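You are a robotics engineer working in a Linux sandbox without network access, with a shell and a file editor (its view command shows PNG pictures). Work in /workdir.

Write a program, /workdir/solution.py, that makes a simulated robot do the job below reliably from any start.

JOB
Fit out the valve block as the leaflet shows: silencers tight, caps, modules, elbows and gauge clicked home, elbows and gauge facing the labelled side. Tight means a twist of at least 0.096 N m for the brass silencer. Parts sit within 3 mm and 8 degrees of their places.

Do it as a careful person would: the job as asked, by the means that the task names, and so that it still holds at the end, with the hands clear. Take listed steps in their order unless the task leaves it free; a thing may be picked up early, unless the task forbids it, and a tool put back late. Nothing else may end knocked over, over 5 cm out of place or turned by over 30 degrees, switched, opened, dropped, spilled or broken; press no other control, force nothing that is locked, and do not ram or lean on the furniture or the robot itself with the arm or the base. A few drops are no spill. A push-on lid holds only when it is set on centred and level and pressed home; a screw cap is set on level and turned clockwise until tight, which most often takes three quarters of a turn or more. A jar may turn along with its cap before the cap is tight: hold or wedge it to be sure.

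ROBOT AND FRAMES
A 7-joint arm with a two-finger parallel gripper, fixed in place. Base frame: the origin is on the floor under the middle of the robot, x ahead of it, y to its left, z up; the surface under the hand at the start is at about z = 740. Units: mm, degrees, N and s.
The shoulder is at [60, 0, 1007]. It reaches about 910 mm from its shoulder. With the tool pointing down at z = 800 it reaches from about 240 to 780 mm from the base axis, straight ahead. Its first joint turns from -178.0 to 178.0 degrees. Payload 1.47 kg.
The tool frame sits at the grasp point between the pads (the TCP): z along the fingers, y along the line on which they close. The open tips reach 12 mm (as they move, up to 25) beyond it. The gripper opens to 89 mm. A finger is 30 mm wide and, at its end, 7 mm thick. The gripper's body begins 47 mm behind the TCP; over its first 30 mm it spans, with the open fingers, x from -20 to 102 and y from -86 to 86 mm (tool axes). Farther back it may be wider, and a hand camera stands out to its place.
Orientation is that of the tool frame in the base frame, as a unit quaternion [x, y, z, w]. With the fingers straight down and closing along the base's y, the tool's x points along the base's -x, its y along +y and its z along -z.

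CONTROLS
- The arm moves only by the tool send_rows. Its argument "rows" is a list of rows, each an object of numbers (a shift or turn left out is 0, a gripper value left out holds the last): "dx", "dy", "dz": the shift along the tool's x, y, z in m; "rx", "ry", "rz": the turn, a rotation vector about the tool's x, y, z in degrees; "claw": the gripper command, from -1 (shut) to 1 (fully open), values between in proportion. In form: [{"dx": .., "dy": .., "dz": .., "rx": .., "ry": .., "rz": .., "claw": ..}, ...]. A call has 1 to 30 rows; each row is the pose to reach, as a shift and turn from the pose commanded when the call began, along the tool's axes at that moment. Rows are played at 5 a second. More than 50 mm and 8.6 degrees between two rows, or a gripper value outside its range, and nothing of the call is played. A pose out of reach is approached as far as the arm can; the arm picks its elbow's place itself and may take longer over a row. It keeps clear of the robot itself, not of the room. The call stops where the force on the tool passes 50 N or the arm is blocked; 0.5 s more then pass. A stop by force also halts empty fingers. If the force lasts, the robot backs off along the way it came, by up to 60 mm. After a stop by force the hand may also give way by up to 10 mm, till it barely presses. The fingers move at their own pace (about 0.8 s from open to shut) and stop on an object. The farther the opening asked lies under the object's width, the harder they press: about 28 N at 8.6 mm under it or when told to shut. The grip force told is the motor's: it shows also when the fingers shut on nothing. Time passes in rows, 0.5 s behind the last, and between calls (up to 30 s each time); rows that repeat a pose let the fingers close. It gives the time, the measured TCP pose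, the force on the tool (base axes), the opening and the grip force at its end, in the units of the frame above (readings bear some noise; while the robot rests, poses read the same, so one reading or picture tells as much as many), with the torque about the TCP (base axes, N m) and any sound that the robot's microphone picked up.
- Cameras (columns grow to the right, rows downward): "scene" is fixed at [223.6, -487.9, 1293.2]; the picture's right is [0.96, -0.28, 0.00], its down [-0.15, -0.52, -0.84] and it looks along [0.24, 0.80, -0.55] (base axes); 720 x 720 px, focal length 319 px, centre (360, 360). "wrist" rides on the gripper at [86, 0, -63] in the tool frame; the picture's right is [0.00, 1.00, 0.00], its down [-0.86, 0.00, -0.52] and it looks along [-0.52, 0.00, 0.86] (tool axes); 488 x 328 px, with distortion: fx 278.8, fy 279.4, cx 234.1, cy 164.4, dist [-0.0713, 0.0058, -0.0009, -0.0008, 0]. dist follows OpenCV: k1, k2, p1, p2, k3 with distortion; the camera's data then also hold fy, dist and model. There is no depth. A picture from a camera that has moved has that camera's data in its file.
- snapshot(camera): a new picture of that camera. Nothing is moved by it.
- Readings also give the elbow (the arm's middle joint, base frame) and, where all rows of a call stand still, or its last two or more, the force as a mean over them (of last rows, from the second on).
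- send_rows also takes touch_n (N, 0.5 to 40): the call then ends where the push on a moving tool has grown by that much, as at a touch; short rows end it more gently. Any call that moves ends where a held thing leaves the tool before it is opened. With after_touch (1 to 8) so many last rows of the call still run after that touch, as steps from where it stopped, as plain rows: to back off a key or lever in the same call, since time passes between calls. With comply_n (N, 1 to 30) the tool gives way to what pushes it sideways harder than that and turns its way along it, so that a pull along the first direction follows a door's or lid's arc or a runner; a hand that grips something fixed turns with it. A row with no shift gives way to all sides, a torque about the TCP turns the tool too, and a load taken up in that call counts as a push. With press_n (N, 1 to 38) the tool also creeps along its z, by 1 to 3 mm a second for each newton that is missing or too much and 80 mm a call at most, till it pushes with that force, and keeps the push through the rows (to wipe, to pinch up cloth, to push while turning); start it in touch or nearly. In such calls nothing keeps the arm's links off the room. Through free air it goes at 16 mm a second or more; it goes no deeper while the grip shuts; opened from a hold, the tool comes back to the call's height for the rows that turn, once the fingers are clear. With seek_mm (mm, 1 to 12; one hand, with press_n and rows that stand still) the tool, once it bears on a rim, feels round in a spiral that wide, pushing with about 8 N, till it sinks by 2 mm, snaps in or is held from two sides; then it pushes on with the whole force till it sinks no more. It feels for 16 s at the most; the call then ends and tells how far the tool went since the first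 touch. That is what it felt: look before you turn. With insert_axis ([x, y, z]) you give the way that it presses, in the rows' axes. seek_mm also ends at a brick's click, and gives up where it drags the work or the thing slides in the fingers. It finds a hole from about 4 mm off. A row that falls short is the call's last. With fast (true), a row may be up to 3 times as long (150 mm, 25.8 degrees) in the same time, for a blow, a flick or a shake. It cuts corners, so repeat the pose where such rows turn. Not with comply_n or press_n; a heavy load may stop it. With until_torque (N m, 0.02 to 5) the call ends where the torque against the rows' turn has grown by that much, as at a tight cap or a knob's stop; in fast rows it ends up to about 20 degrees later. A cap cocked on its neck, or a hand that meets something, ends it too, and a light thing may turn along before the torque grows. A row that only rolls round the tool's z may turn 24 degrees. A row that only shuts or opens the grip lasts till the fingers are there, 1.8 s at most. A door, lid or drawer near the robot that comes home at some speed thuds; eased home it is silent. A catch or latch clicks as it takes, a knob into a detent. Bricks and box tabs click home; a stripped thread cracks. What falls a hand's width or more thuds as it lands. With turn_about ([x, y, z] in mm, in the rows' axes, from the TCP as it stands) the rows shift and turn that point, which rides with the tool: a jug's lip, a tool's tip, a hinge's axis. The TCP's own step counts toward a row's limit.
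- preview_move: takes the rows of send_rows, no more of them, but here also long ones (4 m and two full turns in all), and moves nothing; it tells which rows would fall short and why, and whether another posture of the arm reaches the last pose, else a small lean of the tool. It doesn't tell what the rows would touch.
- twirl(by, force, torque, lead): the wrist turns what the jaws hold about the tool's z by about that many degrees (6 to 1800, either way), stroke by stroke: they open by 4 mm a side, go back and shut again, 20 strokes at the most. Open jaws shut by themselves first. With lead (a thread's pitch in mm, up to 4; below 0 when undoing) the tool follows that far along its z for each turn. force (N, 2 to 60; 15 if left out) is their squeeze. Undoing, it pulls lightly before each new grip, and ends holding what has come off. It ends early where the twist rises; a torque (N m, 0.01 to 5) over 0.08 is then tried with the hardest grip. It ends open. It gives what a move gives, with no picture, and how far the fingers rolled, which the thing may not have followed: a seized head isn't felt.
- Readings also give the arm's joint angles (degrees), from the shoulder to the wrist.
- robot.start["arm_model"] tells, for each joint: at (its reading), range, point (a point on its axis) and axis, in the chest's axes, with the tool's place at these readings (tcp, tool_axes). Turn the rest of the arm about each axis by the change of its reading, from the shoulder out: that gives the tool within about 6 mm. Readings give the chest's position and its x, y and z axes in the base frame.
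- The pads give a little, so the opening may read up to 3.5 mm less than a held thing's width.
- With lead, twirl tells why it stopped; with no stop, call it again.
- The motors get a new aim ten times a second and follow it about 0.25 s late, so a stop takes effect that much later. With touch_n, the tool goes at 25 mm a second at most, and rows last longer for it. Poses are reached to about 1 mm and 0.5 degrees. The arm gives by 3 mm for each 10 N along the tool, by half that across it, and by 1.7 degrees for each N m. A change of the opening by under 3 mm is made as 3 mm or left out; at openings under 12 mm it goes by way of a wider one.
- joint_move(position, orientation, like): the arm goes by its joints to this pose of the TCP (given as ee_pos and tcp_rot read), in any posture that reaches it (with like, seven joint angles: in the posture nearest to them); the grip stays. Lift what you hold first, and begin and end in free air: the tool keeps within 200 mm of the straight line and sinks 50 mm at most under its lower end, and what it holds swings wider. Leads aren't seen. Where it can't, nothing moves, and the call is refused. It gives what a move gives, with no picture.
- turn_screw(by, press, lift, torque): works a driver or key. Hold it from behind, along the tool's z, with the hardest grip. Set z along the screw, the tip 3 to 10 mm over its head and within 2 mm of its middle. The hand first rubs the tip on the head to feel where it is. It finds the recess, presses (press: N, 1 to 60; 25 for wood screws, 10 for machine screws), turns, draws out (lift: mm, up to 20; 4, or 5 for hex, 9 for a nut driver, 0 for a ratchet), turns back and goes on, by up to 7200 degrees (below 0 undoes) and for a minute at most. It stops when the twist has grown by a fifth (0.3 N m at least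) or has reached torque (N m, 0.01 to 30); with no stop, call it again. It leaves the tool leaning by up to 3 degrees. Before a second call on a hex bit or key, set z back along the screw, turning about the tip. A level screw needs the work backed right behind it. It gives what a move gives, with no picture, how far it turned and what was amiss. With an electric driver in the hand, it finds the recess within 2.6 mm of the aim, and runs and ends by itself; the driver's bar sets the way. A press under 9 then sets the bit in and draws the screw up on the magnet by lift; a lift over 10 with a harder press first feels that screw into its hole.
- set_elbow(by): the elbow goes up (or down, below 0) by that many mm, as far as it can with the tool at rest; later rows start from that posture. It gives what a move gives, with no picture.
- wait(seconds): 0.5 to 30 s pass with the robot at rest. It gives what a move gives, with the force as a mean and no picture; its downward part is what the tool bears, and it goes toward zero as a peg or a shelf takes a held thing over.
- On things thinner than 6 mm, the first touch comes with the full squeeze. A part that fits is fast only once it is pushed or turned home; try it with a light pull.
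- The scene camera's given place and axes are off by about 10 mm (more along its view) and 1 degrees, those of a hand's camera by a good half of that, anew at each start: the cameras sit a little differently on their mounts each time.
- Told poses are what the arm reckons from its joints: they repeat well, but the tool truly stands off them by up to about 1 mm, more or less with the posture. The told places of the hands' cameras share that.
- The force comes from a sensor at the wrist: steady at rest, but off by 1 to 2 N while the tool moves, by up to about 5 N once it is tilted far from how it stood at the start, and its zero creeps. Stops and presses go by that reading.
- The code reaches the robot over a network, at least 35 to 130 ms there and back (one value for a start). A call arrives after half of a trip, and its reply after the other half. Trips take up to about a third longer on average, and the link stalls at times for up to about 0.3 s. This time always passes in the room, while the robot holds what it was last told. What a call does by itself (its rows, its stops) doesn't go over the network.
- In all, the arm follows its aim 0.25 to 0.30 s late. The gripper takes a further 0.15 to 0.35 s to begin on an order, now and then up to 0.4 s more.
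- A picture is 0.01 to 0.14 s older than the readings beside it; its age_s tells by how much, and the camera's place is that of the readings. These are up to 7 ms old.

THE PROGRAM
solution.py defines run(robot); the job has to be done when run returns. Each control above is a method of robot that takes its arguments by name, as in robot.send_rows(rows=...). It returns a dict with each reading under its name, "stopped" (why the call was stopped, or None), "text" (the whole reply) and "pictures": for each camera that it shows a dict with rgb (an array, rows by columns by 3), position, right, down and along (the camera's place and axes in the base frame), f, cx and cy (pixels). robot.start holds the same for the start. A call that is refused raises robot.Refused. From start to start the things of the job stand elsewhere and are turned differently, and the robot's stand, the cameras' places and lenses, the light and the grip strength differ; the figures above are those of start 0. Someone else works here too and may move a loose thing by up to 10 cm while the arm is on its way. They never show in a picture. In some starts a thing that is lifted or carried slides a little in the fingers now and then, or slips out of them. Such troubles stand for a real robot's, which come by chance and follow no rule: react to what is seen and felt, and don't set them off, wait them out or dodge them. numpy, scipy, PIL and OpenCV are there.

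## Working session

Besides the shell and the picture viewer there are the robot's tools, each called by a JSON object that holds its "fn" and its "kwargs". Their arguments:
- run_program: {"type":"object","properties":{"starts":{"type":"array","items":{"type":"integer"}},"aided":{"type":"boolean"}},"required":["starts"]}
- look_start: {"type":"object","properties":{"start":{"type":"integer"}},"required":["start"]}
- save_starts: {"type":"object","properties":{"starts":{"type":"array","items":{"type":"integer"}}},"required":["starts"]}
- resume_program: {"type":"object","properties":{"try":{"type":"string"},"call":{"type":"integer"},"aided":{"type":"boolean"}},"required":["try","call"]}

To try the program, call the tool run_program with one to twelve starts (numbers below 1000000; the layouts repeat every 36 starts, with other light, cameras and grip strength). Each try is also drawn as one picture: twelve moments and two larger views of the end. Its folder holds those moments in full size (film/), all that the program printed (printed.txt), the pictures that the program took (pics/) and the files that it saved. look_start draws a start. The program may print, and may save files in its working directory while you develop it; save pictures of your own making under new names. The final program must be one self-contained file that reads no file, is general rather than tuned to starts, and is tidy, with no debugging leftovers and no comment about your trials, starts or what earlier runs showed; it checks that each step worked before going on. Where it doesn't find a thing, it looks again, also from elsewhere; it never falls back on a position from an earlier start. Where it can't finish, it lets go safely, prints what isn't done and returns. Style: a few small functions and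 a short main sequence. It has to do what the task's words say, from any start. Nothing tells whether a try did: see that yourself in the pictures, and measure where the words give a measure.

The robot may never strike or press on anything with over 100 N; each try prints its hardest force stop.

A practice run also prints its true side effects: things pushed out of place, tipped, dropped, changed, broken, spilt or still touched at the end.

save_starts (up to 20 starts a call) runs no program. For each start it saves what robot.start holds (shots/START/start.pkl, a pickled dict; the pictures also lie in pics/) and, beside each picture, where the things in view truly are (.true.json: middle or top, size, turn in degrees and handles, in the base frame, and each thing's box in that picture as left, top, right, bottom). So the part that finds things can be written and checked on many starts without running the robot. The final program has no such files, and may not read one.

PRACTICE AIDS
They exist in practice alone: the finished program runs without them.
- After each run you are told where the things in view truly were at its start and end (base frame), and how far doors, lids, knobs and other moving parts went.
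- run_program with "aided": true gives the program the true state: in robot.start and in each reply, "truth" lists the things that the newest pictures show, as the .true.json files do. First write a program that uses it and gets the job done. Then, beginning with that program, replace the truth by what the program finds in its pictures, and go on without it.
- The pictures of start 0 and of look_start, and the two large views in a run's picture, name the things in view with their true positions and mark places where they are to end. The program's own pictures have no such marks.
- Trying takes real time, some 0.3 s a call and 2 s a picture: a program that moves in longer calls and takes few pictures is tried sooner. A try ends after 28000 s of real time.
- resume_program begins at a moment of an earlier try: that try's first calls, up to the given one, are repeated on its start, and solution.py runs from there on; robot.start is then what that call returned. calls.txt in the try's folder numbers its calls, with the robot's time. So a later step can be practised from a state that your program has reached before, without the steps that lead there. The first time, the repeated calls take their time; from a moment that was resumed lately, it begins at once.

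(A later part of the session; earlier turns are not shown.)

{"fn": "run_program", "kwargs": {"starts": [2,9]}}

```text
start 2: the program ran to its end; ended at 505 s after 340 calls; force stops 0; side effects: none; picture: runs/012_start2/film.png
truly, at the start (base frame, mm): valve coil middle [462.0, 92.0, 757.0], turned -61.0 degrees; valve coil middle [576.0, -77.0, 757.0], turned 104.0 degrees; valve coil middle [588.0, 322.0, 757.0], turned 101.0 degrees; valve coil middle [380.0, 365.0, 757.0], turned -146.0 degrees; brass silencer middle [257.0, -277.0, 749.0], turned -178.0 degrees; brass silencer middle [291.0, -387.0, 749.0], turned 126.0 degrees; coil cap middle [455.0, 272.0, 747.0], turned 59.0 degrees; coil cap middle [359.0, 119.0, 747.0], turned -9.0 degrees; coil cap middle [314.0, -29.0, 747.0], turned 26.0 degrees; coil cap middle [354.0, 61.0, 747.0], turned 26.0 degrees; indicator module middle [252.0, 156.0, 750.0], turned -55.0 degrees; indicator module middle [426.0, 163.0, 750.0], turned 64.0 degrees; indicator module middle [321.0, -85.0, 750.0], turned 138.0 degrees; indicator module middle [646.0, 127.0, 750.0], turned 66.0 degrees; air elbow middle [641.0, -386.0, 747.0], turned 44.0 degrees; air elbow middle [331.0, -218.0, 747.0], turned 111.0 degrees
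truly, at the end (base frame, mm): valve coil middle [588.0, 322.0, 757.0], turned 101.0 degrees; valve coil middle [380.0, 365.0, 757.0], turned -146.0 degrees; brass silencer middle [257.0, -277.0, 749.0], turned -178.0 degrees; indicator module middle [470.0, 175.0, 753.0], turned 60.0 degrees; indicator module middle [646.0, 127.0, 750.0], turned 66.0 degrees; air elbow middle [641.0, -386.0, 747.0], turned 44.0 degrees; air elbow middle [528.0, -347.0, 747.0], turned -125.0 degrees; air elbow middle [296.0, -491.0, 747.0], turned 168.0 degrees; pressure gauge middle [622.0, -584.0, 750.0], turned 112.0 degrees; fitting board middle [430.0, -470.0, 747.0], turned -90.0 degrees
[-320.1    19.23  -35.01] [-0.  -0.  59.3] F [-0.1   0.14  0.51] w 20.2  []
   grip 47 [-0.09 -0.01  0.22] [-0.01  3.38  0.01] col 1.00 out 0.61 vis 0.64 20.2
   grip 48 [-0.37 -0.04  0.41] [-0.02  3.2   0.01] col 1.00 out 0.60 vis 0.64 20.2
FAILED  w.arm.settle(T); grip(w)
                                     ~~~~~~~~^^^
  File "solution.py", line 911, in travel
    arm.swing(joints)
    ~~~~~~~~~^^^^^^^^
  File "solution.py", line 653, in swing
    raise Setback(f"the arm was stopped on its way: {reply['stopped']}")
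<run_path>.Setback: the arm was stopped on its way: the held thing left the tool; the commanded pose is now the measured one

elbow [ 331.56 -217.36  747.11] [ 1.  0. -0.] lean 35.0 55.0 cost 41.4 27.7
   taken t 411.5 p 52 [  79.57 -122.78  -27.93] [-54.4 -77.5 -53.9] F [-0.31 -0.01  0.39] w 27.7  []
   grip 52 [ 0.56 -0.12  0.85] [ 0.09  2.63 -0.12] col 0.69 out 0.42 vis 0.75 27.7
   grip 53 [ 0.96 -0.26  0.13] [ 0.09  0.29 -0.11] col 0.75 out 0.61 vis 0.76 27.7
   grip 54 [ 0.66 -0.24  0.49] [ 0.07 -0.5  -0.09] col 0.52 out 0.68 vis 0.76 27.7
   down t 426.8 p 55 [ 25.81 -37.08  -8.8 ] [   0.3   -0.6 -150. ] F [-0.1  0.1  0.1] w 27.7  []
   regrip 27.7 0.0027235456933665443
   at t 451.8 p 58 [ 22.39 -30.79  35.29] [173.8  46.6   0.1] F [ 0.3 -0.1  0.3] w 42.1  []
   shut t 453.1 p 58 [ 25.89 -36.77  -8.46] [   0.1   -0.1 -150. ] F [-0.01 -0.03  0.44] w 27.7  []
   grip 58 [1.09 0.   0.74] [ 0.05 -1.53 -0.03] col 0.23 out 0.62 vis 0.57 27.7
   turned t 458.8 p 59 [ 26.26 -37.06  -8.24] [ 0.2 -0.1  0. ] F [0.1 0.2 0.4] w 27.7  []
   press 6 {} t 461.0 p 59 [ 26.28 -36.26  -8.44] [ 0.2 -0.1 -0.2] F [-1.71  1.48  6.25] w 27.7  []
   press 12 {} t 463.1 p 59 [ 26.29 -36.3   -8.53] [ 0.3 -0.   0. ] F [-3.17  3.42 11.3 ] w 27.7  []
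   press 18 {} t 465.3 p 59 [ 26.29 -36.32  -8.55] [ 0.2 -0.   0. ] F [-6.25  4.39 17.84] w 27.7  []
   press 26 {} t 467.5 p 59 [ 26.39 -36.42  -8.95] [ 0.2 -0.   0. ] F [-9.98  5.47 25.44] w 27.7  []
   press 34 {} t 469.6 p 59 [ 27.24 -36.47 -14.21] [ 0.5 -0.2 -0.2] F [-12.57   6.03  30.92] w 27.4  ['heard: snap']
FAILED                       ~~~~~^^^^^^^^^^^^^^^^^^^^^^^^^^^
  File "solution.py", line 1248, in fetch
    print(part.kind.name,part.centre,part.pose[2,:3],'lean',lean(part.pose@pl.grasp).round(),lean(pl.goal@pl.grasp).round(),'cost %.1f'%pl.cost,pl.pinch.width)
                                                                           ^^^^^^^^
AttributeError: 'NoneType' object has no attribute 'grasp'

start 9: the program ran to its end; ended at 611 s after 370 calls; force stops 0; side effects: none; picture: runs/012_start9/film.png
truly, at the start (base frame, mm): valve coil middle [184.0, 594.0, 757.0], turned 49.0 degrees; valve coil middle [34.0, 464.0, 757.0], turned 70.0 degrees; valve coil middle [151.0, 489.0, 757.0], turned -33.0 degrees; valve coil middle [530.0, 452.0, 757.0], turned 57.0 degrees; brass silencer middle [509.0, 36.0, 749.0], turned -143.0 degrees; brass silencer middle [530.0, -42.0, 749.0], turned 90.0 degrees; indicator module middle [435.0, 191.0, 750.0], turned 18.0 degrees; indicator module middle [220.0, 390.0, 750.0], turned 3.0 degrees; indicator module middle [359.0, 226.0, 750.0], turned 96.0 degrees; indicator module middle [458.0, 517.0, 750.0], turned -63.0 degrees; air elbow middle [767.0, 133.0, 747.0], turned 21.0 degrees; air elbow middle [588.0, 371.0, 747.0], turned 159.0 degrees; air elbow middle [467.0, 113.0, 747.0], turned 127.0 degrees; air elbow middle [634.0, 319.0, 747.0], turned -1.0 degrees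; pressure gauge middle [700.0, -151.0, 750.0], turned -20.0 degrees; leaflet middle [735.0, 463.0, 873.0], turned -51.0 degrees
truly, at the end (base frame, mm): valve coil middle [184.0, 594.0, 757.0], turned 49.0 degrees; valve coil middle [483.0, 308.0, 793.0], turned -45.0 degrees; valve coil middle [151.0, 489.0, 757.0], turned -33.0 degrees; valve coil middle [530.0, 452.0, 757.0], turned 57.0 degrees; brass silencer middle [564.0, 157.0, 791.0], turned -45.0 degrees; brass silencer middle [530.0, -42.0, 749.0], turned 90.0 degrees; coil cap middle [269.0, 561.0, 747.0], turned -135.0 degrees; coil cap middle [302.0, 416.0, 747.0], turned -79.0 degrees; indicator module middle [435.0, 191.0, 750.0], turned 18.0 degrees; indicator module middle [471.0, 296.0, 799.0], turned -135.0 degrees; indicator module middle [359.0, 226.0, 750.0], turned 96.0 degrees; indicator module middle [458.0, 517.0, 750.0], turned -63.0 degrees; air elbow middle [767.0, 133.0, 747.0], turned 21.0 degrees; air elbow middle [588.0, 371.0, 747.0], turned 159.0 degrees; air elbow middle [467.0, 113.0, 747.0], turned 127.0 degrees; air elbow middle [634.0, 319.0, 747.0], turned -1.0 degrees
 the commanded pose now lies on the row's line, as far along as the tool got ["stopped in row 10: the force on the tool changed by as much as was asked; the commanded pose now lies on the row's line, as far along as the tool got"]
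   press 6 {} t 435.7 p 49 [-25.52   3.25  16.75] [   0.3    0.8 -179.9] F [0.45 0.82 5.19] w 20.0  []
   press 12 {} t 438.0 p 49 [-25.66   3.4   15.15] [   0.3    0.8 -179.9] F [-1.71 -0.77 10.47] w 20.0  []
   press 18 {} t 440.2 p 49 [-25.24   3.4   10.55] [   0.3    0.8 -179.9] F [-3.99 -2.5  15.86] w 20.0  ['heard: snap']
   press 26 {} t 442.5 p 49 [-25.29   3.88  10.39] [   0.3    1.3 -179.9] F [-6.64 -5.27 24.76] w 20.0  []
FAILED                       ~~~~~^^^^^^^^^^^^^^^^^^^^^^^^^^^
  File "solution.py", line 1248, in fetch
    print(part.kind.name,part.centre,part.pose[2,:3],'lean',lean(part.pose@pl.grasp).round(),lean(pl.goal@pl.grasp).round(),'cost %.1f'%pl.cost,pl.pinch.width)
                                                                           ^^^^^^^^
AttributeError: 'NoneType' object has no attribute 'grasp'

gauge [ 699.8  -150.5   749.82] [ 0.  1. -0.] lean 60.0 30.0 cost 20.9 40
   taken t 527.6 p 56 [ 439.04 -124.46  -25.01] [88.4 19.9 19.9] F [-1.57  1.98  0.33] w 40.0  []
   grip 56 [-0.37  0.3   1.95] [ 0.06  0.88 -0.  ] col 1.00 out 0.74 vis 0.87 40.0
   grip 57 [-0.45  0.28  2.02] [0.01 1.13 0.02] col 1.00 out 0.80 vis 0.86 40.0
   grip 58 [ 0.84  0.21 -0.06] [0.   0.65 0.01] col 0.98 out 0.68 vis 0.86 40.0
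   down t 541.4 p 59 [134.42  32.12  -8.25] [ 0.2 -0.  15.2] F [ 1.3 -0.1 -0.6] w 40.0  []
   regrip 40 0.00735823429407338
   at t 573.5 p 62 [133.69  32.1   54.1 ] [-109.5 -142.6    0.3] F [ 0.1 -0.4  0. ] w 53.6  []
   shut t 575.4 p 62 [134.    32.59  -7.95] [ 0.3  0.  15. ] F [ 1.22 -0.24 -0.28] w 39.2  []
   grip 62 [-0.56  0.08  1.44] [-0.01 -0.84  0.04] col 0.98 out 0.57 vis 0.77 39.2
   turned t 576.9 p 63 [134.19  32.62  -7.95] [ 0.  -0.3 -0. ] F [ 2.7 -0.5  0.4] w 39.2  []
   press 6 {} t 579.2 p 63 [134.12  32.67  -8.35] [-0.  -0.   0.1] F [ 0.5  -0.86  5.56] w 39.2  []
   press 12 {} t 581.5 p 63 [134.27  33.09  -8.45] [-0.  -0.   0.1] F [-1.75 -1.18 11.36] w 39.2  []
   press 18 {} t 583.8 p 63 [134.48  33.    -9.25] [-0.   0.2  0.1] F [-3.76 -2.77 17.11] w 39.2  ['heard: snap']
   press 26 {} t 586.1 p 63 [134.41  33.07  -9.35] [-0.   0.2  0.1] F [-8.   -4.82 25.05] w 39.2  []
   press 34 {} t 588.4 p 63 [134.41  33.07  -9.35] [-0.   0.2  0.1] F [-12.61  -6.53  33.24] w 39.6  []
```

```bash
cd /workdir; ls; wc -l src/*.py; cat runs/012_start9/printed.txt | cut -c1-220 | head -120
```

```text
__pycache__
ba0.py
build.sh
dev.py
devhead.py
k0.py
lib0.py
m1.py
m2.py
m3.py
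meas.py
optlib.py
pics
runs
shots
solution.py
src
start0
sub.py
t0.py
t1.py
t2.py
t3.py
t4.py
t5.py
t6.py
t7.py
tmp
top0.py
view.py
  143 src/a_geom.py
  149 src/b_things.py
  282 src/c_vision.py
  108 src/d_arm.py
  170 src/e_bench.py
  134 src/f_worker.py
  149 src/g_plan.py
   68 src/h_handle.py
   33 src/z_dev.py
 1236 total
cal 59.7 [487.11 275.96 774.82] -44.95905973634732 [ -0.1   -5.5  -15.82] [-0.38 -0.06  0.06] 9
survey 140.8 [2, 4, 4, 4, 4, 1]
silencer [508.52  37.02 748.72] [ 0.    1.   -0.05] lean 58.0 35.0 cost 32.7 16.4
   taken t 184.3 p 24 [ 203.34 -156.77  -24.78] [ 67.3 -77.4 -73.4] F [0.08 0.32 1.14] w 16.4  []
   grip 24 [0.3  0.09 1.47] [ 0.   -0.44 -0.  ] col 0.86 out 0.56 vis 0.59 16.4
   grip 25 [0.3  0.1  1.58] [ 0.01  0.08 -0.01] col 0.87 out 0.61 vis 0.60 16.4
   grip 26 [0.64 0.12 0.62] [-0.01 -1.6   0.01] col 0.67 out 0.64 vis 0.60 16.4
   down t 196.6 p 27 [138.66 -29.35  -2.66] [ 0.3 -0.2  0.1] F [1.  0.2 0.7] w 16.4 stopped in row 10: the force on the tool changed by as much as was asked; the commanded pose now lies on the row's line, as far along as
FAILED CER,1,3); pl=regrip(p,1); press(w,6)
                              ~~~~~~^^^^^
  File "solution.py", line 1284, in regrip
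    k=p.kind; pl=Planner(w,p).best(seat(k,i,1.5)(),k.pinches,True); print('   regrip',pl.pinch.width,lean(p.pose@pl.grasp))
                                                                                      ^^^^^^^^
AttributeError: 'NoneType' object has no attribute 'pinch'

coil [ 33.3  464.04 756.92] [ 0. -0.  1.] lean 0.0 0.0 cost 0.5 30
   taken t 278.0 p 32 [-466.78 -193.72  -34.85] [ -0.2  -0.3 115.4] F [ 0.09  0.06 -0.12] w 30.0  []
   grip 32 [-0.99  0.11  2.13] [0.14 0.8  0.07] col 0.99 out 0.73 vis 0.74 30.0
   grip 33 [-0.97  0.1   2.13] [0.17 0.85 0.05] col 0.99 out 0.73 vis 0.74 30.0
   grip 34 [-0.87  0.14  1.99] [ 0.18 -0.86 -0.05] col 0.99 out 0.77 vis 0.75 30.0
   down t 290.3 p 35 [-25.75  34.44  42.9 ] [ 0.   0.1 -0.2] F [ 0.1 -0.4 -0.9] w 30.0 stopped in row 7: the force on the tool changed by as much as was asked; the commanded pose now lies on the row's line, as far along 
   press 8 {} t 292.6 p 35 [-25.75  33.87  17.1 ] [ 0.   0.1 -0.2] F [ 0.85 -0.32 -0.76] w 30.0  []
FAILED )
                         ~~~~~^^^^^^^^^^^^^^^^^^^^^^
  File "solution.py", line 1248, in fetch
    print(part.kind.name,part.centre,part.pose[2,:3],'lean',lean(part.pose@pl.grasp).round(),lean(pl.goal@pl.grasp).round(),'cost %.1f'%pl.cost,pl.pinch.width)
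                                                                           ^^^^^^^^
AttributeError: 'NoneType' object has no attribute 'grasp'

module [220.16 389.91 749.82] [0. 1. 0.] lean 30.0 60.0 cost 35.9 20
   taken t 367.3 p 40 [-277.   -117.63  -24.74] [ 40.  102.6 103. ] F [0.35 0.49 0.07] w 20.0  []
   grip 40 [-0.14  0.2  -0.01] [ 0.   -5.1   0.06] col 0.92 out 0.70 vis 0.67 20.0
   grip 41 [-0.22  0.25 -0.36] [ 0.01 -6.41  0.07] col 0.93 out 0.73 vis 0.66 20.0
   grip 42 [ 0.09  0.16 -0.6 ] [ 0.   -6.82  0.05] col 0.75 out 0.67 vis 0.66 20.0
   down t 380.5 p 43 [-300.   -159.56  -34.15] [  0.2   0.2 -45.3] F [0.  1.6 0.6] w 20.0 stopped in row 8: the force on the tool changed by as much as was asked; the commanded pose now lies on the row's line, as far alo
module [161.58 375.06 752.87] [-0.  0.  1.] lean 5.0 5.0 cost 45.6 20
   taken t 422.9 p 46 [-300.79 -160.    -35.04] [  0.    0.  -46.4] F [ 0.09  0.01 -0.05] w 20.4  []
   grip 46 [-0.7   0.07 -0.04] [-0.03 -1.    0.02] col 1.00 out 0.63 vis 0.75 20.4
   grip 47 [-2.02  0.13  1.06] [-0.02  1.64  0.02] col 0.99 out 0.58 vis 0.74 20.0
   grip 48 [-1.37  0.06  0.36] [ 0.07  1.59 -0.03] col 1.00 out 0.60 vis 0.74 20.0
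   down t 433.4 p 49 [-25.67   3.25  17.95] [   0.3    0.8 -179.9] F [2.2 1.9 0.6] w 20.0 stopped in row 10: the force on the tool changed by as much as was asked; the commanded pose now lies on the row's line, as far al
   press 6 {} t 435.7 p 49 [-25.52   3.25  16.75] [   0.3    0.8 -179.9] F [0.45 0.82 5.19] w 20.0  []
   press 12 {} t 438.0 p 49 [-25.66   3.4   15.15] [   0.3    0.8 -179.9] F [-1.71 -0.77 10.47] w 20.0  []
   press 18 {} t 440.2 p 49 [-25.24   3.4   10.55] [   0.3    0.8 -179.9] F [-3.99 -2.5  15.86] w 20.0  ['heard: snap']
   press 26 {} t 442.5 p 49 [-25.29   3.88  10.39] [   0.3    1.3 -179.9] F [-6.64 -5.27 24.76] w 20.0  []
FAILED                       ~~~~~^^^^^^^^^^^^^^^^^^^^^^^^^^^
  File "solution.py", line 1248, in fetch
    print(part.kind.name,part.centre,part.pose[2,:3],'lean',lean(part.pose@pl.grasp).round(),lean(pl.goal@pl.grasp).round(),'cost %.1f'%pl.cost,pl.pinch.width)
                                                                           ^^^^^^^^
AttributeError: 'NoneType' object has no attribute 'grasp'

gauge [ 699.8  -150.5   749.82] [ 0.  1. -0.] lean 60.0 30.0 cost 20.9 40
   taken t 527.6 p 56 [ 439.04 -124.46  -25.01] [88.4 19.9 19.9] F [-1.57  1.98  0.33] w 40.0  []
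   grip 56 [-0.37  0.3   1.95] [ 0.06  0.88 -0.  ] col 1.00 out 0.74 vis 0.87 40.0
   grip 57 [-0.45  0.28  2.02] [0.01 1.13 0.02] col 1.00 out 0.80 vis 0.86 40.0
   grip 58 [ 0.84  0.21 -0.06] [0.   0.65 0.01] col 0.98 out 0.68 vis 0.86 40.0
   down t 541.4 p 59 [134.42  32.12  -8.25] [ 0.2 -0.  15.2] F [ 1.3 -0.1 -0.6] w 40.0  []
   regrip 40 0.00735823429407338
   at t 573.5 p 62 [133.69  32.1   54.1 ] [-109.5 -142.6    0.3] F [ 0.1 -0.4  0. ] w 53.6  []
   shut t 575.4 p 62 [134.    32.59  -7.95] [ 0.3  0.  15. ] F [ 1.22 -0.24 -0.28] w 39.2  []
   grip 62 [-0.56  0.08  1.44] [-0.01 -0.84  0.04] col 0.98 out 0.57 vis 0.77 39.2
   turned t 576.9 p 63 [134.19  32.62  -7.95] [ 0.  -0.3 -0. ] F [ 2.7 -0.5  0.4] w 39.2  []
   press 6 {} t 579.2 p 63 [134.12  32.67  -8.35] [-0.  -0.   0.1] F [ 0.5  -0.86  5.56] w 39.2  []
   press 12 {} t 581.5 p 63 [134.27  33.09  -8.45] [-0.  -0.   0.1] F [-1.75 -1.18 11.36] w 39.2  []
   press 18 {} t 583.8 p 63 [134.48  33.    -9.25] [-0.   0.2  0.1] F [-3.76 -2.77 17.11] w 39.2  ['heard: snap']
   press 26 {} t 586.1 p 63 [134.41  33.07  -9.35] [-0.   0.2  0.1] F [-8.   -4.82 25.05] w 39.2  []
   press 34 {} t 588.4 p 63 [134.41  33.07  -9.35] [-0.   0.2  0.1] F [-12.61  -6.53  33.24] w 39.6  []
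```

```bash
cd /workdir; cat src/a_geom.py src/b_things.py
```

```text
"""Fits out the valve block: silencers, coils, caps, modules, elbows and gauge, in the leaflet's order.

Poses are 4 x 4 matrices in the base frame; lengths are in mm and angles in degrees.
"""
import itertools
from contextlib import suppress
from dataclasses import dataclass
from functools import cache, cached_property

import cv2
import numpy as np
from scipy.spatial import ConvexHull
from scipy.spatial.transform import Rotation

X, Y, Z = np.eye(3)


# ---------------------------------------------------------------- geometry

def unit(v):
    return v / np.maximum(np.linalg.norm(v, axis=-1, keepdims=True), 1e-9)


def pose(place=(0, 0, 0), axes=np.eye(3)):
    T = np.eye(4)
    T[:3, :3], T[:3, 3] = axes, place
    return T


def turn(axis, angle):
    return pose(axes=cv2.Rodrigues(np.radians(angle) * np.asarray(axis, float))[0])


def inv(T):
    return pose(-T[:3, :3].T @ T[:3, 3], T[:3, :3].T)


def apply(T, points):
    return points @ T[:3, :3].T + T[:3, 3]


def rotvec(T):
    return Rotation.from_matrix(T[:3, :3]).as_rotvec(degrees=True)


def heading(v):
    return np.degrees(np.arctan2(v[1], v[0]))


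def nudged(T, step):
    """T shifted by step[:3] and turned about its own origin by step[3:], both in the outer frame."""
    return pose(T[:3, 3] + step[:3], turn(step[3:6], 1)[:3, :3] @ T[:3, :3])


def box(x0, x1, y0, y1, z0, z1):
    return np.array(list(itertools.product((x0, x1), (y0, y1), (z0, z1))), float)


def lathe(profile, at=(0, 0, 0), axis="z", sides=20):
    """A round solid from its (radius, height) profile."""
    a = np.linspace(0, 2 * np.pi, sides, endpoint=False)
    points = np.vstack([np.c_[r * np.cos(a), r * np.sin(a), np.full(sides, h)] for r, h in profile])
    return (points[:, [0, 2, 1]] if axis == "y" else points) + at


def rod(radius, start, end, **where):
    return lathe([(radius, start), (radius, end)], **where)


class Shape:
    """A union of convex, coloured solids, with sample points on its edges and faces."""

    def __init__(self, *solids, spacing=1.5):
        self.solids = [points for _, points in solids]
        self.corners = np.vstack(self.solids)
        self.centre = (self.corners.min(0) + self.corners.max(0)) / 2
        self.radius = np.linalg.norm(self.corners - self.centre, axis=1).max()
        planes, edges, faces, self.colours = [], [], [], []
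        for colour, points in solids:
            hull = ConvexHull(points)
            planes.append(np.unique(hull.equations.round(5), axis=0))
            edges += self._edge_samples(hull, spacing)
            samples = self._face_samples(hull, 2 * spacing)
            faces += samples
            self.colours += [colour] * len(samples)
        self.first_planes = np.cumsum([0] + [len(p) for p in planes[:-1]])
        self.planes, self.edges, self.faces = np.vstack(planes), np.array(edges), np.array(faces)
        self.colours, self.spot_area = np.array(self.colours), (2 * spacing) ** 2

    @staticmethod
    def _edge_samples(hull, spacing):
        """Rows of: point, the edge's stretch that it stands for, the normals of the two faces."""
        rows = []
        for i, j in np.ndindex(len(hull.simplices), 3):
            k = hull.neighbors[i, j]
            n, m = hull.equations[i, :3], hull.equations[k, :3]
            if k > i and n @ m < 0.9999:
                a, b = hull.points[np.delete(hull.simplices[i], j)]
                count = max(1, round(np.linalg.norm(b - a) / spacing))
                rows += [(a + (b - a) * (s + 0.5) / count, (b - a) / count, n, m) for s in range(count)]
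        return rows

    @staticmethod
    def _face_samples(hull, spacing):
        """Rows of: point, normal; spread evenly over the surface."""
        rng = np.random.default_rng(0)
        corners = hull.points[hull.simplices]
        area = np.linalg.norm(np.cross(corners[:, 1] - corners[:, 0], corners[:, 2] - corners[:, 0]), axis=1) / 2
        count = int(np.ceil(area.sum() / spacing ** 2))
        chosen = np.searchsorted(np.cumsum(area), (np.arange(count) + 0.5) * area.sum() / count)
        return [(rng.dirichlet((2, 2, 2)) @ corners[i], hull.equations[i, :3]) for i in chosen]

    def distance(self, points):
        """A lower bound of each point's distance from the shape; below 0 inside."""
        heights = points @ self.planes[:, :3].T + self.planes[:, 3]
        return np.maximum.reduceat(heights, self.first_planes, axis=-1).min(-1)

    def hides(self, points, eye):
        """Whether the shape lies between each point and the eye."""
        near = points @ self.planes[:, :3].T + self.planes[:, 3] + 0.08
        far = self.planes[:, :3] @ eye + self.planes[:, 3] + 0.08
        share = near / (near - far + 1e-12)
        enter = np.where(near > 0, np.where(far > 0, 2, share), 0)
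        leave = np.where((near <= 0) & (far > 0), share, 1)
        return (np.maximum.reduceat(enter, self.first_planes, axis=1)
                < np.minimum.reduceat(leave, self.first_planes, axis=1)).any(1)

    def seen_edges(self, eye):
        """The outline and the sharp edges that show from the eye, as points and stretches."""
        points, stretch, n, m = self.edges.transpose(1, 0, 2)
        sight = eye - points
        a, b = (sight * n).sum(1) > 0, (sight * m).sum(1) > 0
        index = np.flatnonzero((a != b) | (a & ((n * m).sum(1) < 0.6)))
        index = index[~self.hides(points[index], eye)]
        return points[index], stretch[index]

    def seen_faces(self, eye):
        """Surface points that show from the eye, their colours and how squarely they face it."""
        points, normals = self.faces.transpose(1, 0, 2)
        facing = (unit(eye - points) * normals).sum(1)
        index = np.flatnonzero(facing > 0.15)
        index = index[~self.hides(points[index], eye)]
        return points[index], self.colours[index], facing[index]


# ---------------------------------------------------------------- the things of the job
# The block's frame: origin in the middle of its top, x to the right, y away from the labelled side.
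# A part's frame: origin under its axis, z up and y to the back when it is fitted.

TABLE = 740
STATIONS = (-78, -26, 26, 78)
BLOCK_HEIGHT = 35
PORTS = [(x, -37, 4.6) for x in STATIONS] + [(-138, -30, 5.2), (138, -30, 5.2), (134, 32, 4.6)]
STEMS = [("", lathe([(5, 0), (5, 43.3), (3.8, 44.5)], at=(x, 34, 0), sides=12)) for x in STATIONS]
RIMS = [("", rod(r, 0, 0.1, at=(x, y, 0))) for x, y, r in PORTS]
PORT_RIMS = Shape(*RIMS)
BLOCK_TOP = Shape(("", box(-160, 160, -55, 55, -0.2, 0)), *STEMS, *RIMS, spacing=4)
BLOCK = Shape(("", box(-160, 160, -55, 55, -35, 0)), ("", box(-177, 177, -61, 61, -35, -29)),
              ("", box(-136, -90, 55, 100, -35, -8)), ("", box(-96, 96, -6, 48, 0, 3)), *STEMS, spacing=20)
LEAFLET = Shape(("", box(-210, 210, 0, 1, 0, 297) @ turn(X, 27)[:3, :3]), spacing=6)
LEAFLET_STEPS = [box(-215, 215, z / 2 - 20, 200, 0, z + 5) for z in range(25, 270, 20)]


def resting(shape, up):
    """The pose in which the shape rests on z = 0, over the origin, with this direction of it pointing up."""
    up = unit(np.array(up, float))
    across = unit(np.cross(up, X if abs(up[0]) < 0.5 else Y))
    T = pose(axes=np.array([across, np.cross(up, across), up]))
    middle = apply(T, shape.centre)
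    return pose((-middle[0], -middle[1], -apply(T, shape.corners)[:, 2].min())) @ T


class Pinch:
    """A way to take a part: the middle between the pads, their closing line and the patch that they may bear on."""

    def __init__(self, middle, closing, width, along, length, breadth, sure=True):
        self.frame = pose(middle, np.transpose([np.cross(closing, along), closing, along]))
        self.patch = np.array(list(itertools.product(np.linspace(-0.5, 0.5, 3) * breadth, [0], np.linspace(-0.5, 0.5, 9) * length)))
        self.width, self.sure = width, sure       # sure: the part doesn't turn as the fingers close


def round_pinches(height, width, length):
    return [Pinch((0, 0, height), turn(Z, yaw)[:3, 0], width, Z, length, 0) for yaw in range(0, 180, 15)]


@dataclass(eq=False)
class Kind:
    name: str
    shape: Shape
    colour: str                 # by which it is spotted
    ups: list                   # how it can rest; the usual way first
    symmetry: int               # in how many turns about its z it looks the same
    seats: list                 # its places, in the block's frame
    pinches: list
    outline: float              # the share of its edges that shows in a picture, at the least

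    def __post_init__(self):
        self.rests = [resting(self.shape, up) for up in self.ups]
        self.mark = self.shape.faces[self.shape.colours == self.colour, 0].mean(0)

    def rest_at(self, T):
        """The number of the way of resting that is nearest to the pose, and the part's axis that points up in it."""
        ups = [(number, turn(Z, angle)[:3, :3] @ rest[2, :3]) for number, rest in enumerate(self.rests)
               for angle in range(0, 360, 360 // self.symmetry)]
        return max(ups, key=lambda up: T[2, :3] @ up[1])

    def fits(self, agreement):
        return agreement.colour > 0.6 and agreement.outline > self.outline


SILENCER = Kind(
    "silencer",
    Shape(("gold", lathe([(3.6, 0), (4.4, 1), (4.4, 8)])), ("gold", rod(10.4, 8, 17, sides=6)),
          ("gold", lathe([(8.3, 17), (7.4, 36.5), (6, 38)]))),
    "gold", [(0, 1, -0.05), -Z], 6, [(-138, -30, -8), (138, -30, -8)],
    round_pinches(28, 16.4, 18), 0.4)
COIL = Kind(
    "coil",
    Shape(("black", box(-14, 14, -15, 15, 0, 34)), ("black", box(-14, 14, -45, -15, 0, 8.3)),
          ("gold", lathe([(4.8, 8.3), (4.8, 16), (3.8, 17)], at=(0, -32, 0))),
          ("black", rod(5.5, -0.1, 34.1)), ("", box(-11, 11, -15.1, -15, 21, 31))),
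    "black", [Z, X, -X, -Y, -Z, (0, 0.65, -0.76)], 1, [(x, 34, 0) for x in STATIONS],
    [Pinch((0, -2, 21), X, 28, Z, 22, 22), Pinch((0, 0, 27), Y, 30, Z, 12, 22), Pinch((0, 0, 17), Z, 34, Y, 24, 22)], 0.56)
CAP = Kind(
    "cap",
    Shape(("red", rod(8.8, 0, 14)), ("", rod(5.3, -0.1, 0))),
    "red", [Z, -Z, X], 36, [(x, 34, 34) for x in STATIONS],
    round_pinches(8, 17.5, 10), 0.52)
MODULE = Kind(
    "module",
    Shape(("gold", box(-10, 10, -10, 10, 0, 8.5)), ("gold", box(-10, 10, -10, 10, 8.5, 25)),
          ("", rod(5.4, -0.1, 0)), ("", rod(2.5, 25, 26))),
    "gold", [Y, Z, -Z], 4, [(x, 2, 8.3) for x in STATIONS],
    [Pinch((0, 0, 15), X, 20, Z, 18, 16), Pinch((0, 0, 15), Y, 20, Z, 18, 16)], 0.45)
ELBOW = Kind(
    "elbow",
    Shape(("grey", lathe([(3, 0), (4, 1), (4, 11.4)])), ("grey", lathe([(7, 11.4), (7, 33), (4.7, 36)])),
          ("grey", rod(5.9, -18, 0, at=(0, 0, 27.5), axis="y")),
          ("blue", rod(6.7, -20.7, -18, at=(0, 0, 27.5), axis="y"))),
    "blue", [X, -X], 1, [(x, -37, -11.4) for x in STATIONS],
    [Pinch((0, -6.85, 27.5), Y, 27.7, Z, 12, 0), Pinch((0, 0, 24), X, 14, Z, 17, 0)], 0.38)
GAUGE = Kind(
    "gauge",
    Shape(("black", rod(20, -10, 10, at=(0, 0, 41), axis="y", sides=32)), ("gold", rod(7, 11.4, 22)),
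          ("gold", lathe([(3, 0), (4, 1), (4, 11.4)]))),
    "black", [Y, -Y], 1, [(134, 32, -11.4)],
    [Pinch((0, 0, 41), X, 40, Y, 18, 0), Pinch((0, 0, 41), Y, 20, Z, 26, 26)], 0.56)
KINDS = (SILENCER, COIL, CAP, MODULE, ELBOW, GAUGE)


def tip_reach(opening):
    """How far the fingertips stand beyond the TCP."""
    return np.sqrt(52.9 ** 2 - ((opening - 20) / 2) ** 2) - 27.4


def finger_boxes(opening):
    """Both fingers, as boxes in the tool's frame."""
    tip, y = tip_reach(opening), opening / 2
    boxes = [box(-15.5, 15.5, y, y + 7, tip - 42, tip), box(-8, 8, y, y + 13, tip - 42, tip - 11),
             box(-14, 14, y, y + 17, tip - 75, tip - 42), box(-7, 7, y, 53 + 0.72 * y, tip - 80, tip - 52)]
    return [points * (1, side, 1) for points in boxes for side in (1, -1)]


HAND_BOXES = [box(-25, 25, -52, 52, -77, -47), box(-37, 37, -52, 52, -160, -77), box(-57, -30, -22, 22, -120, -80),
              box(66, 97, -19, 19, -103, -60), box(97, 109, -19, 19, -103, -68), box(37, 66, -12, 12, -130, -85),
              box(-42, 42, -42, 42, -220, -160)]


def skin(corners, spacing):
    """Points all over a box."""
    low, high = corners.min(0), corners.max(0)
    points = np.array(list(itertools.product(*(np.linspace(a, b, int((b - a) / spacing) + 2) for a, b in zip(low, high)))))
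    return points[((points == low) | (points == high)).any(1)]


@cache
def finger_points(opening):
    return np.vstack([skin(corners, 4) for corners in finger_boxes(opening)[:4]])


@cache
def finger_tips(opening):
    """Points on the lower edges of the pads and of their backs."""
    tip, y = tip_reach(opening), opening / 2
    pads = [(x, y + out, tip) for x in np.linspace(-15.5, 15.5, 5) for out in (0, 7)]
    points = np.array(pads + [(x, y + 7, tip - 20) for x in (-15.5, 15.5)] + [(x, y + 13, tip - 11) for x in (-8, 0, 8)])
    return np.vstack([points, points * (1, -1, 1)])


@cache
def hand_points(opening):
    return np.vstack([finger_points(opening)] + [skin(corners, 9) for corners in finger_boxes(opening)[4:] + HAND_BOXES])
```

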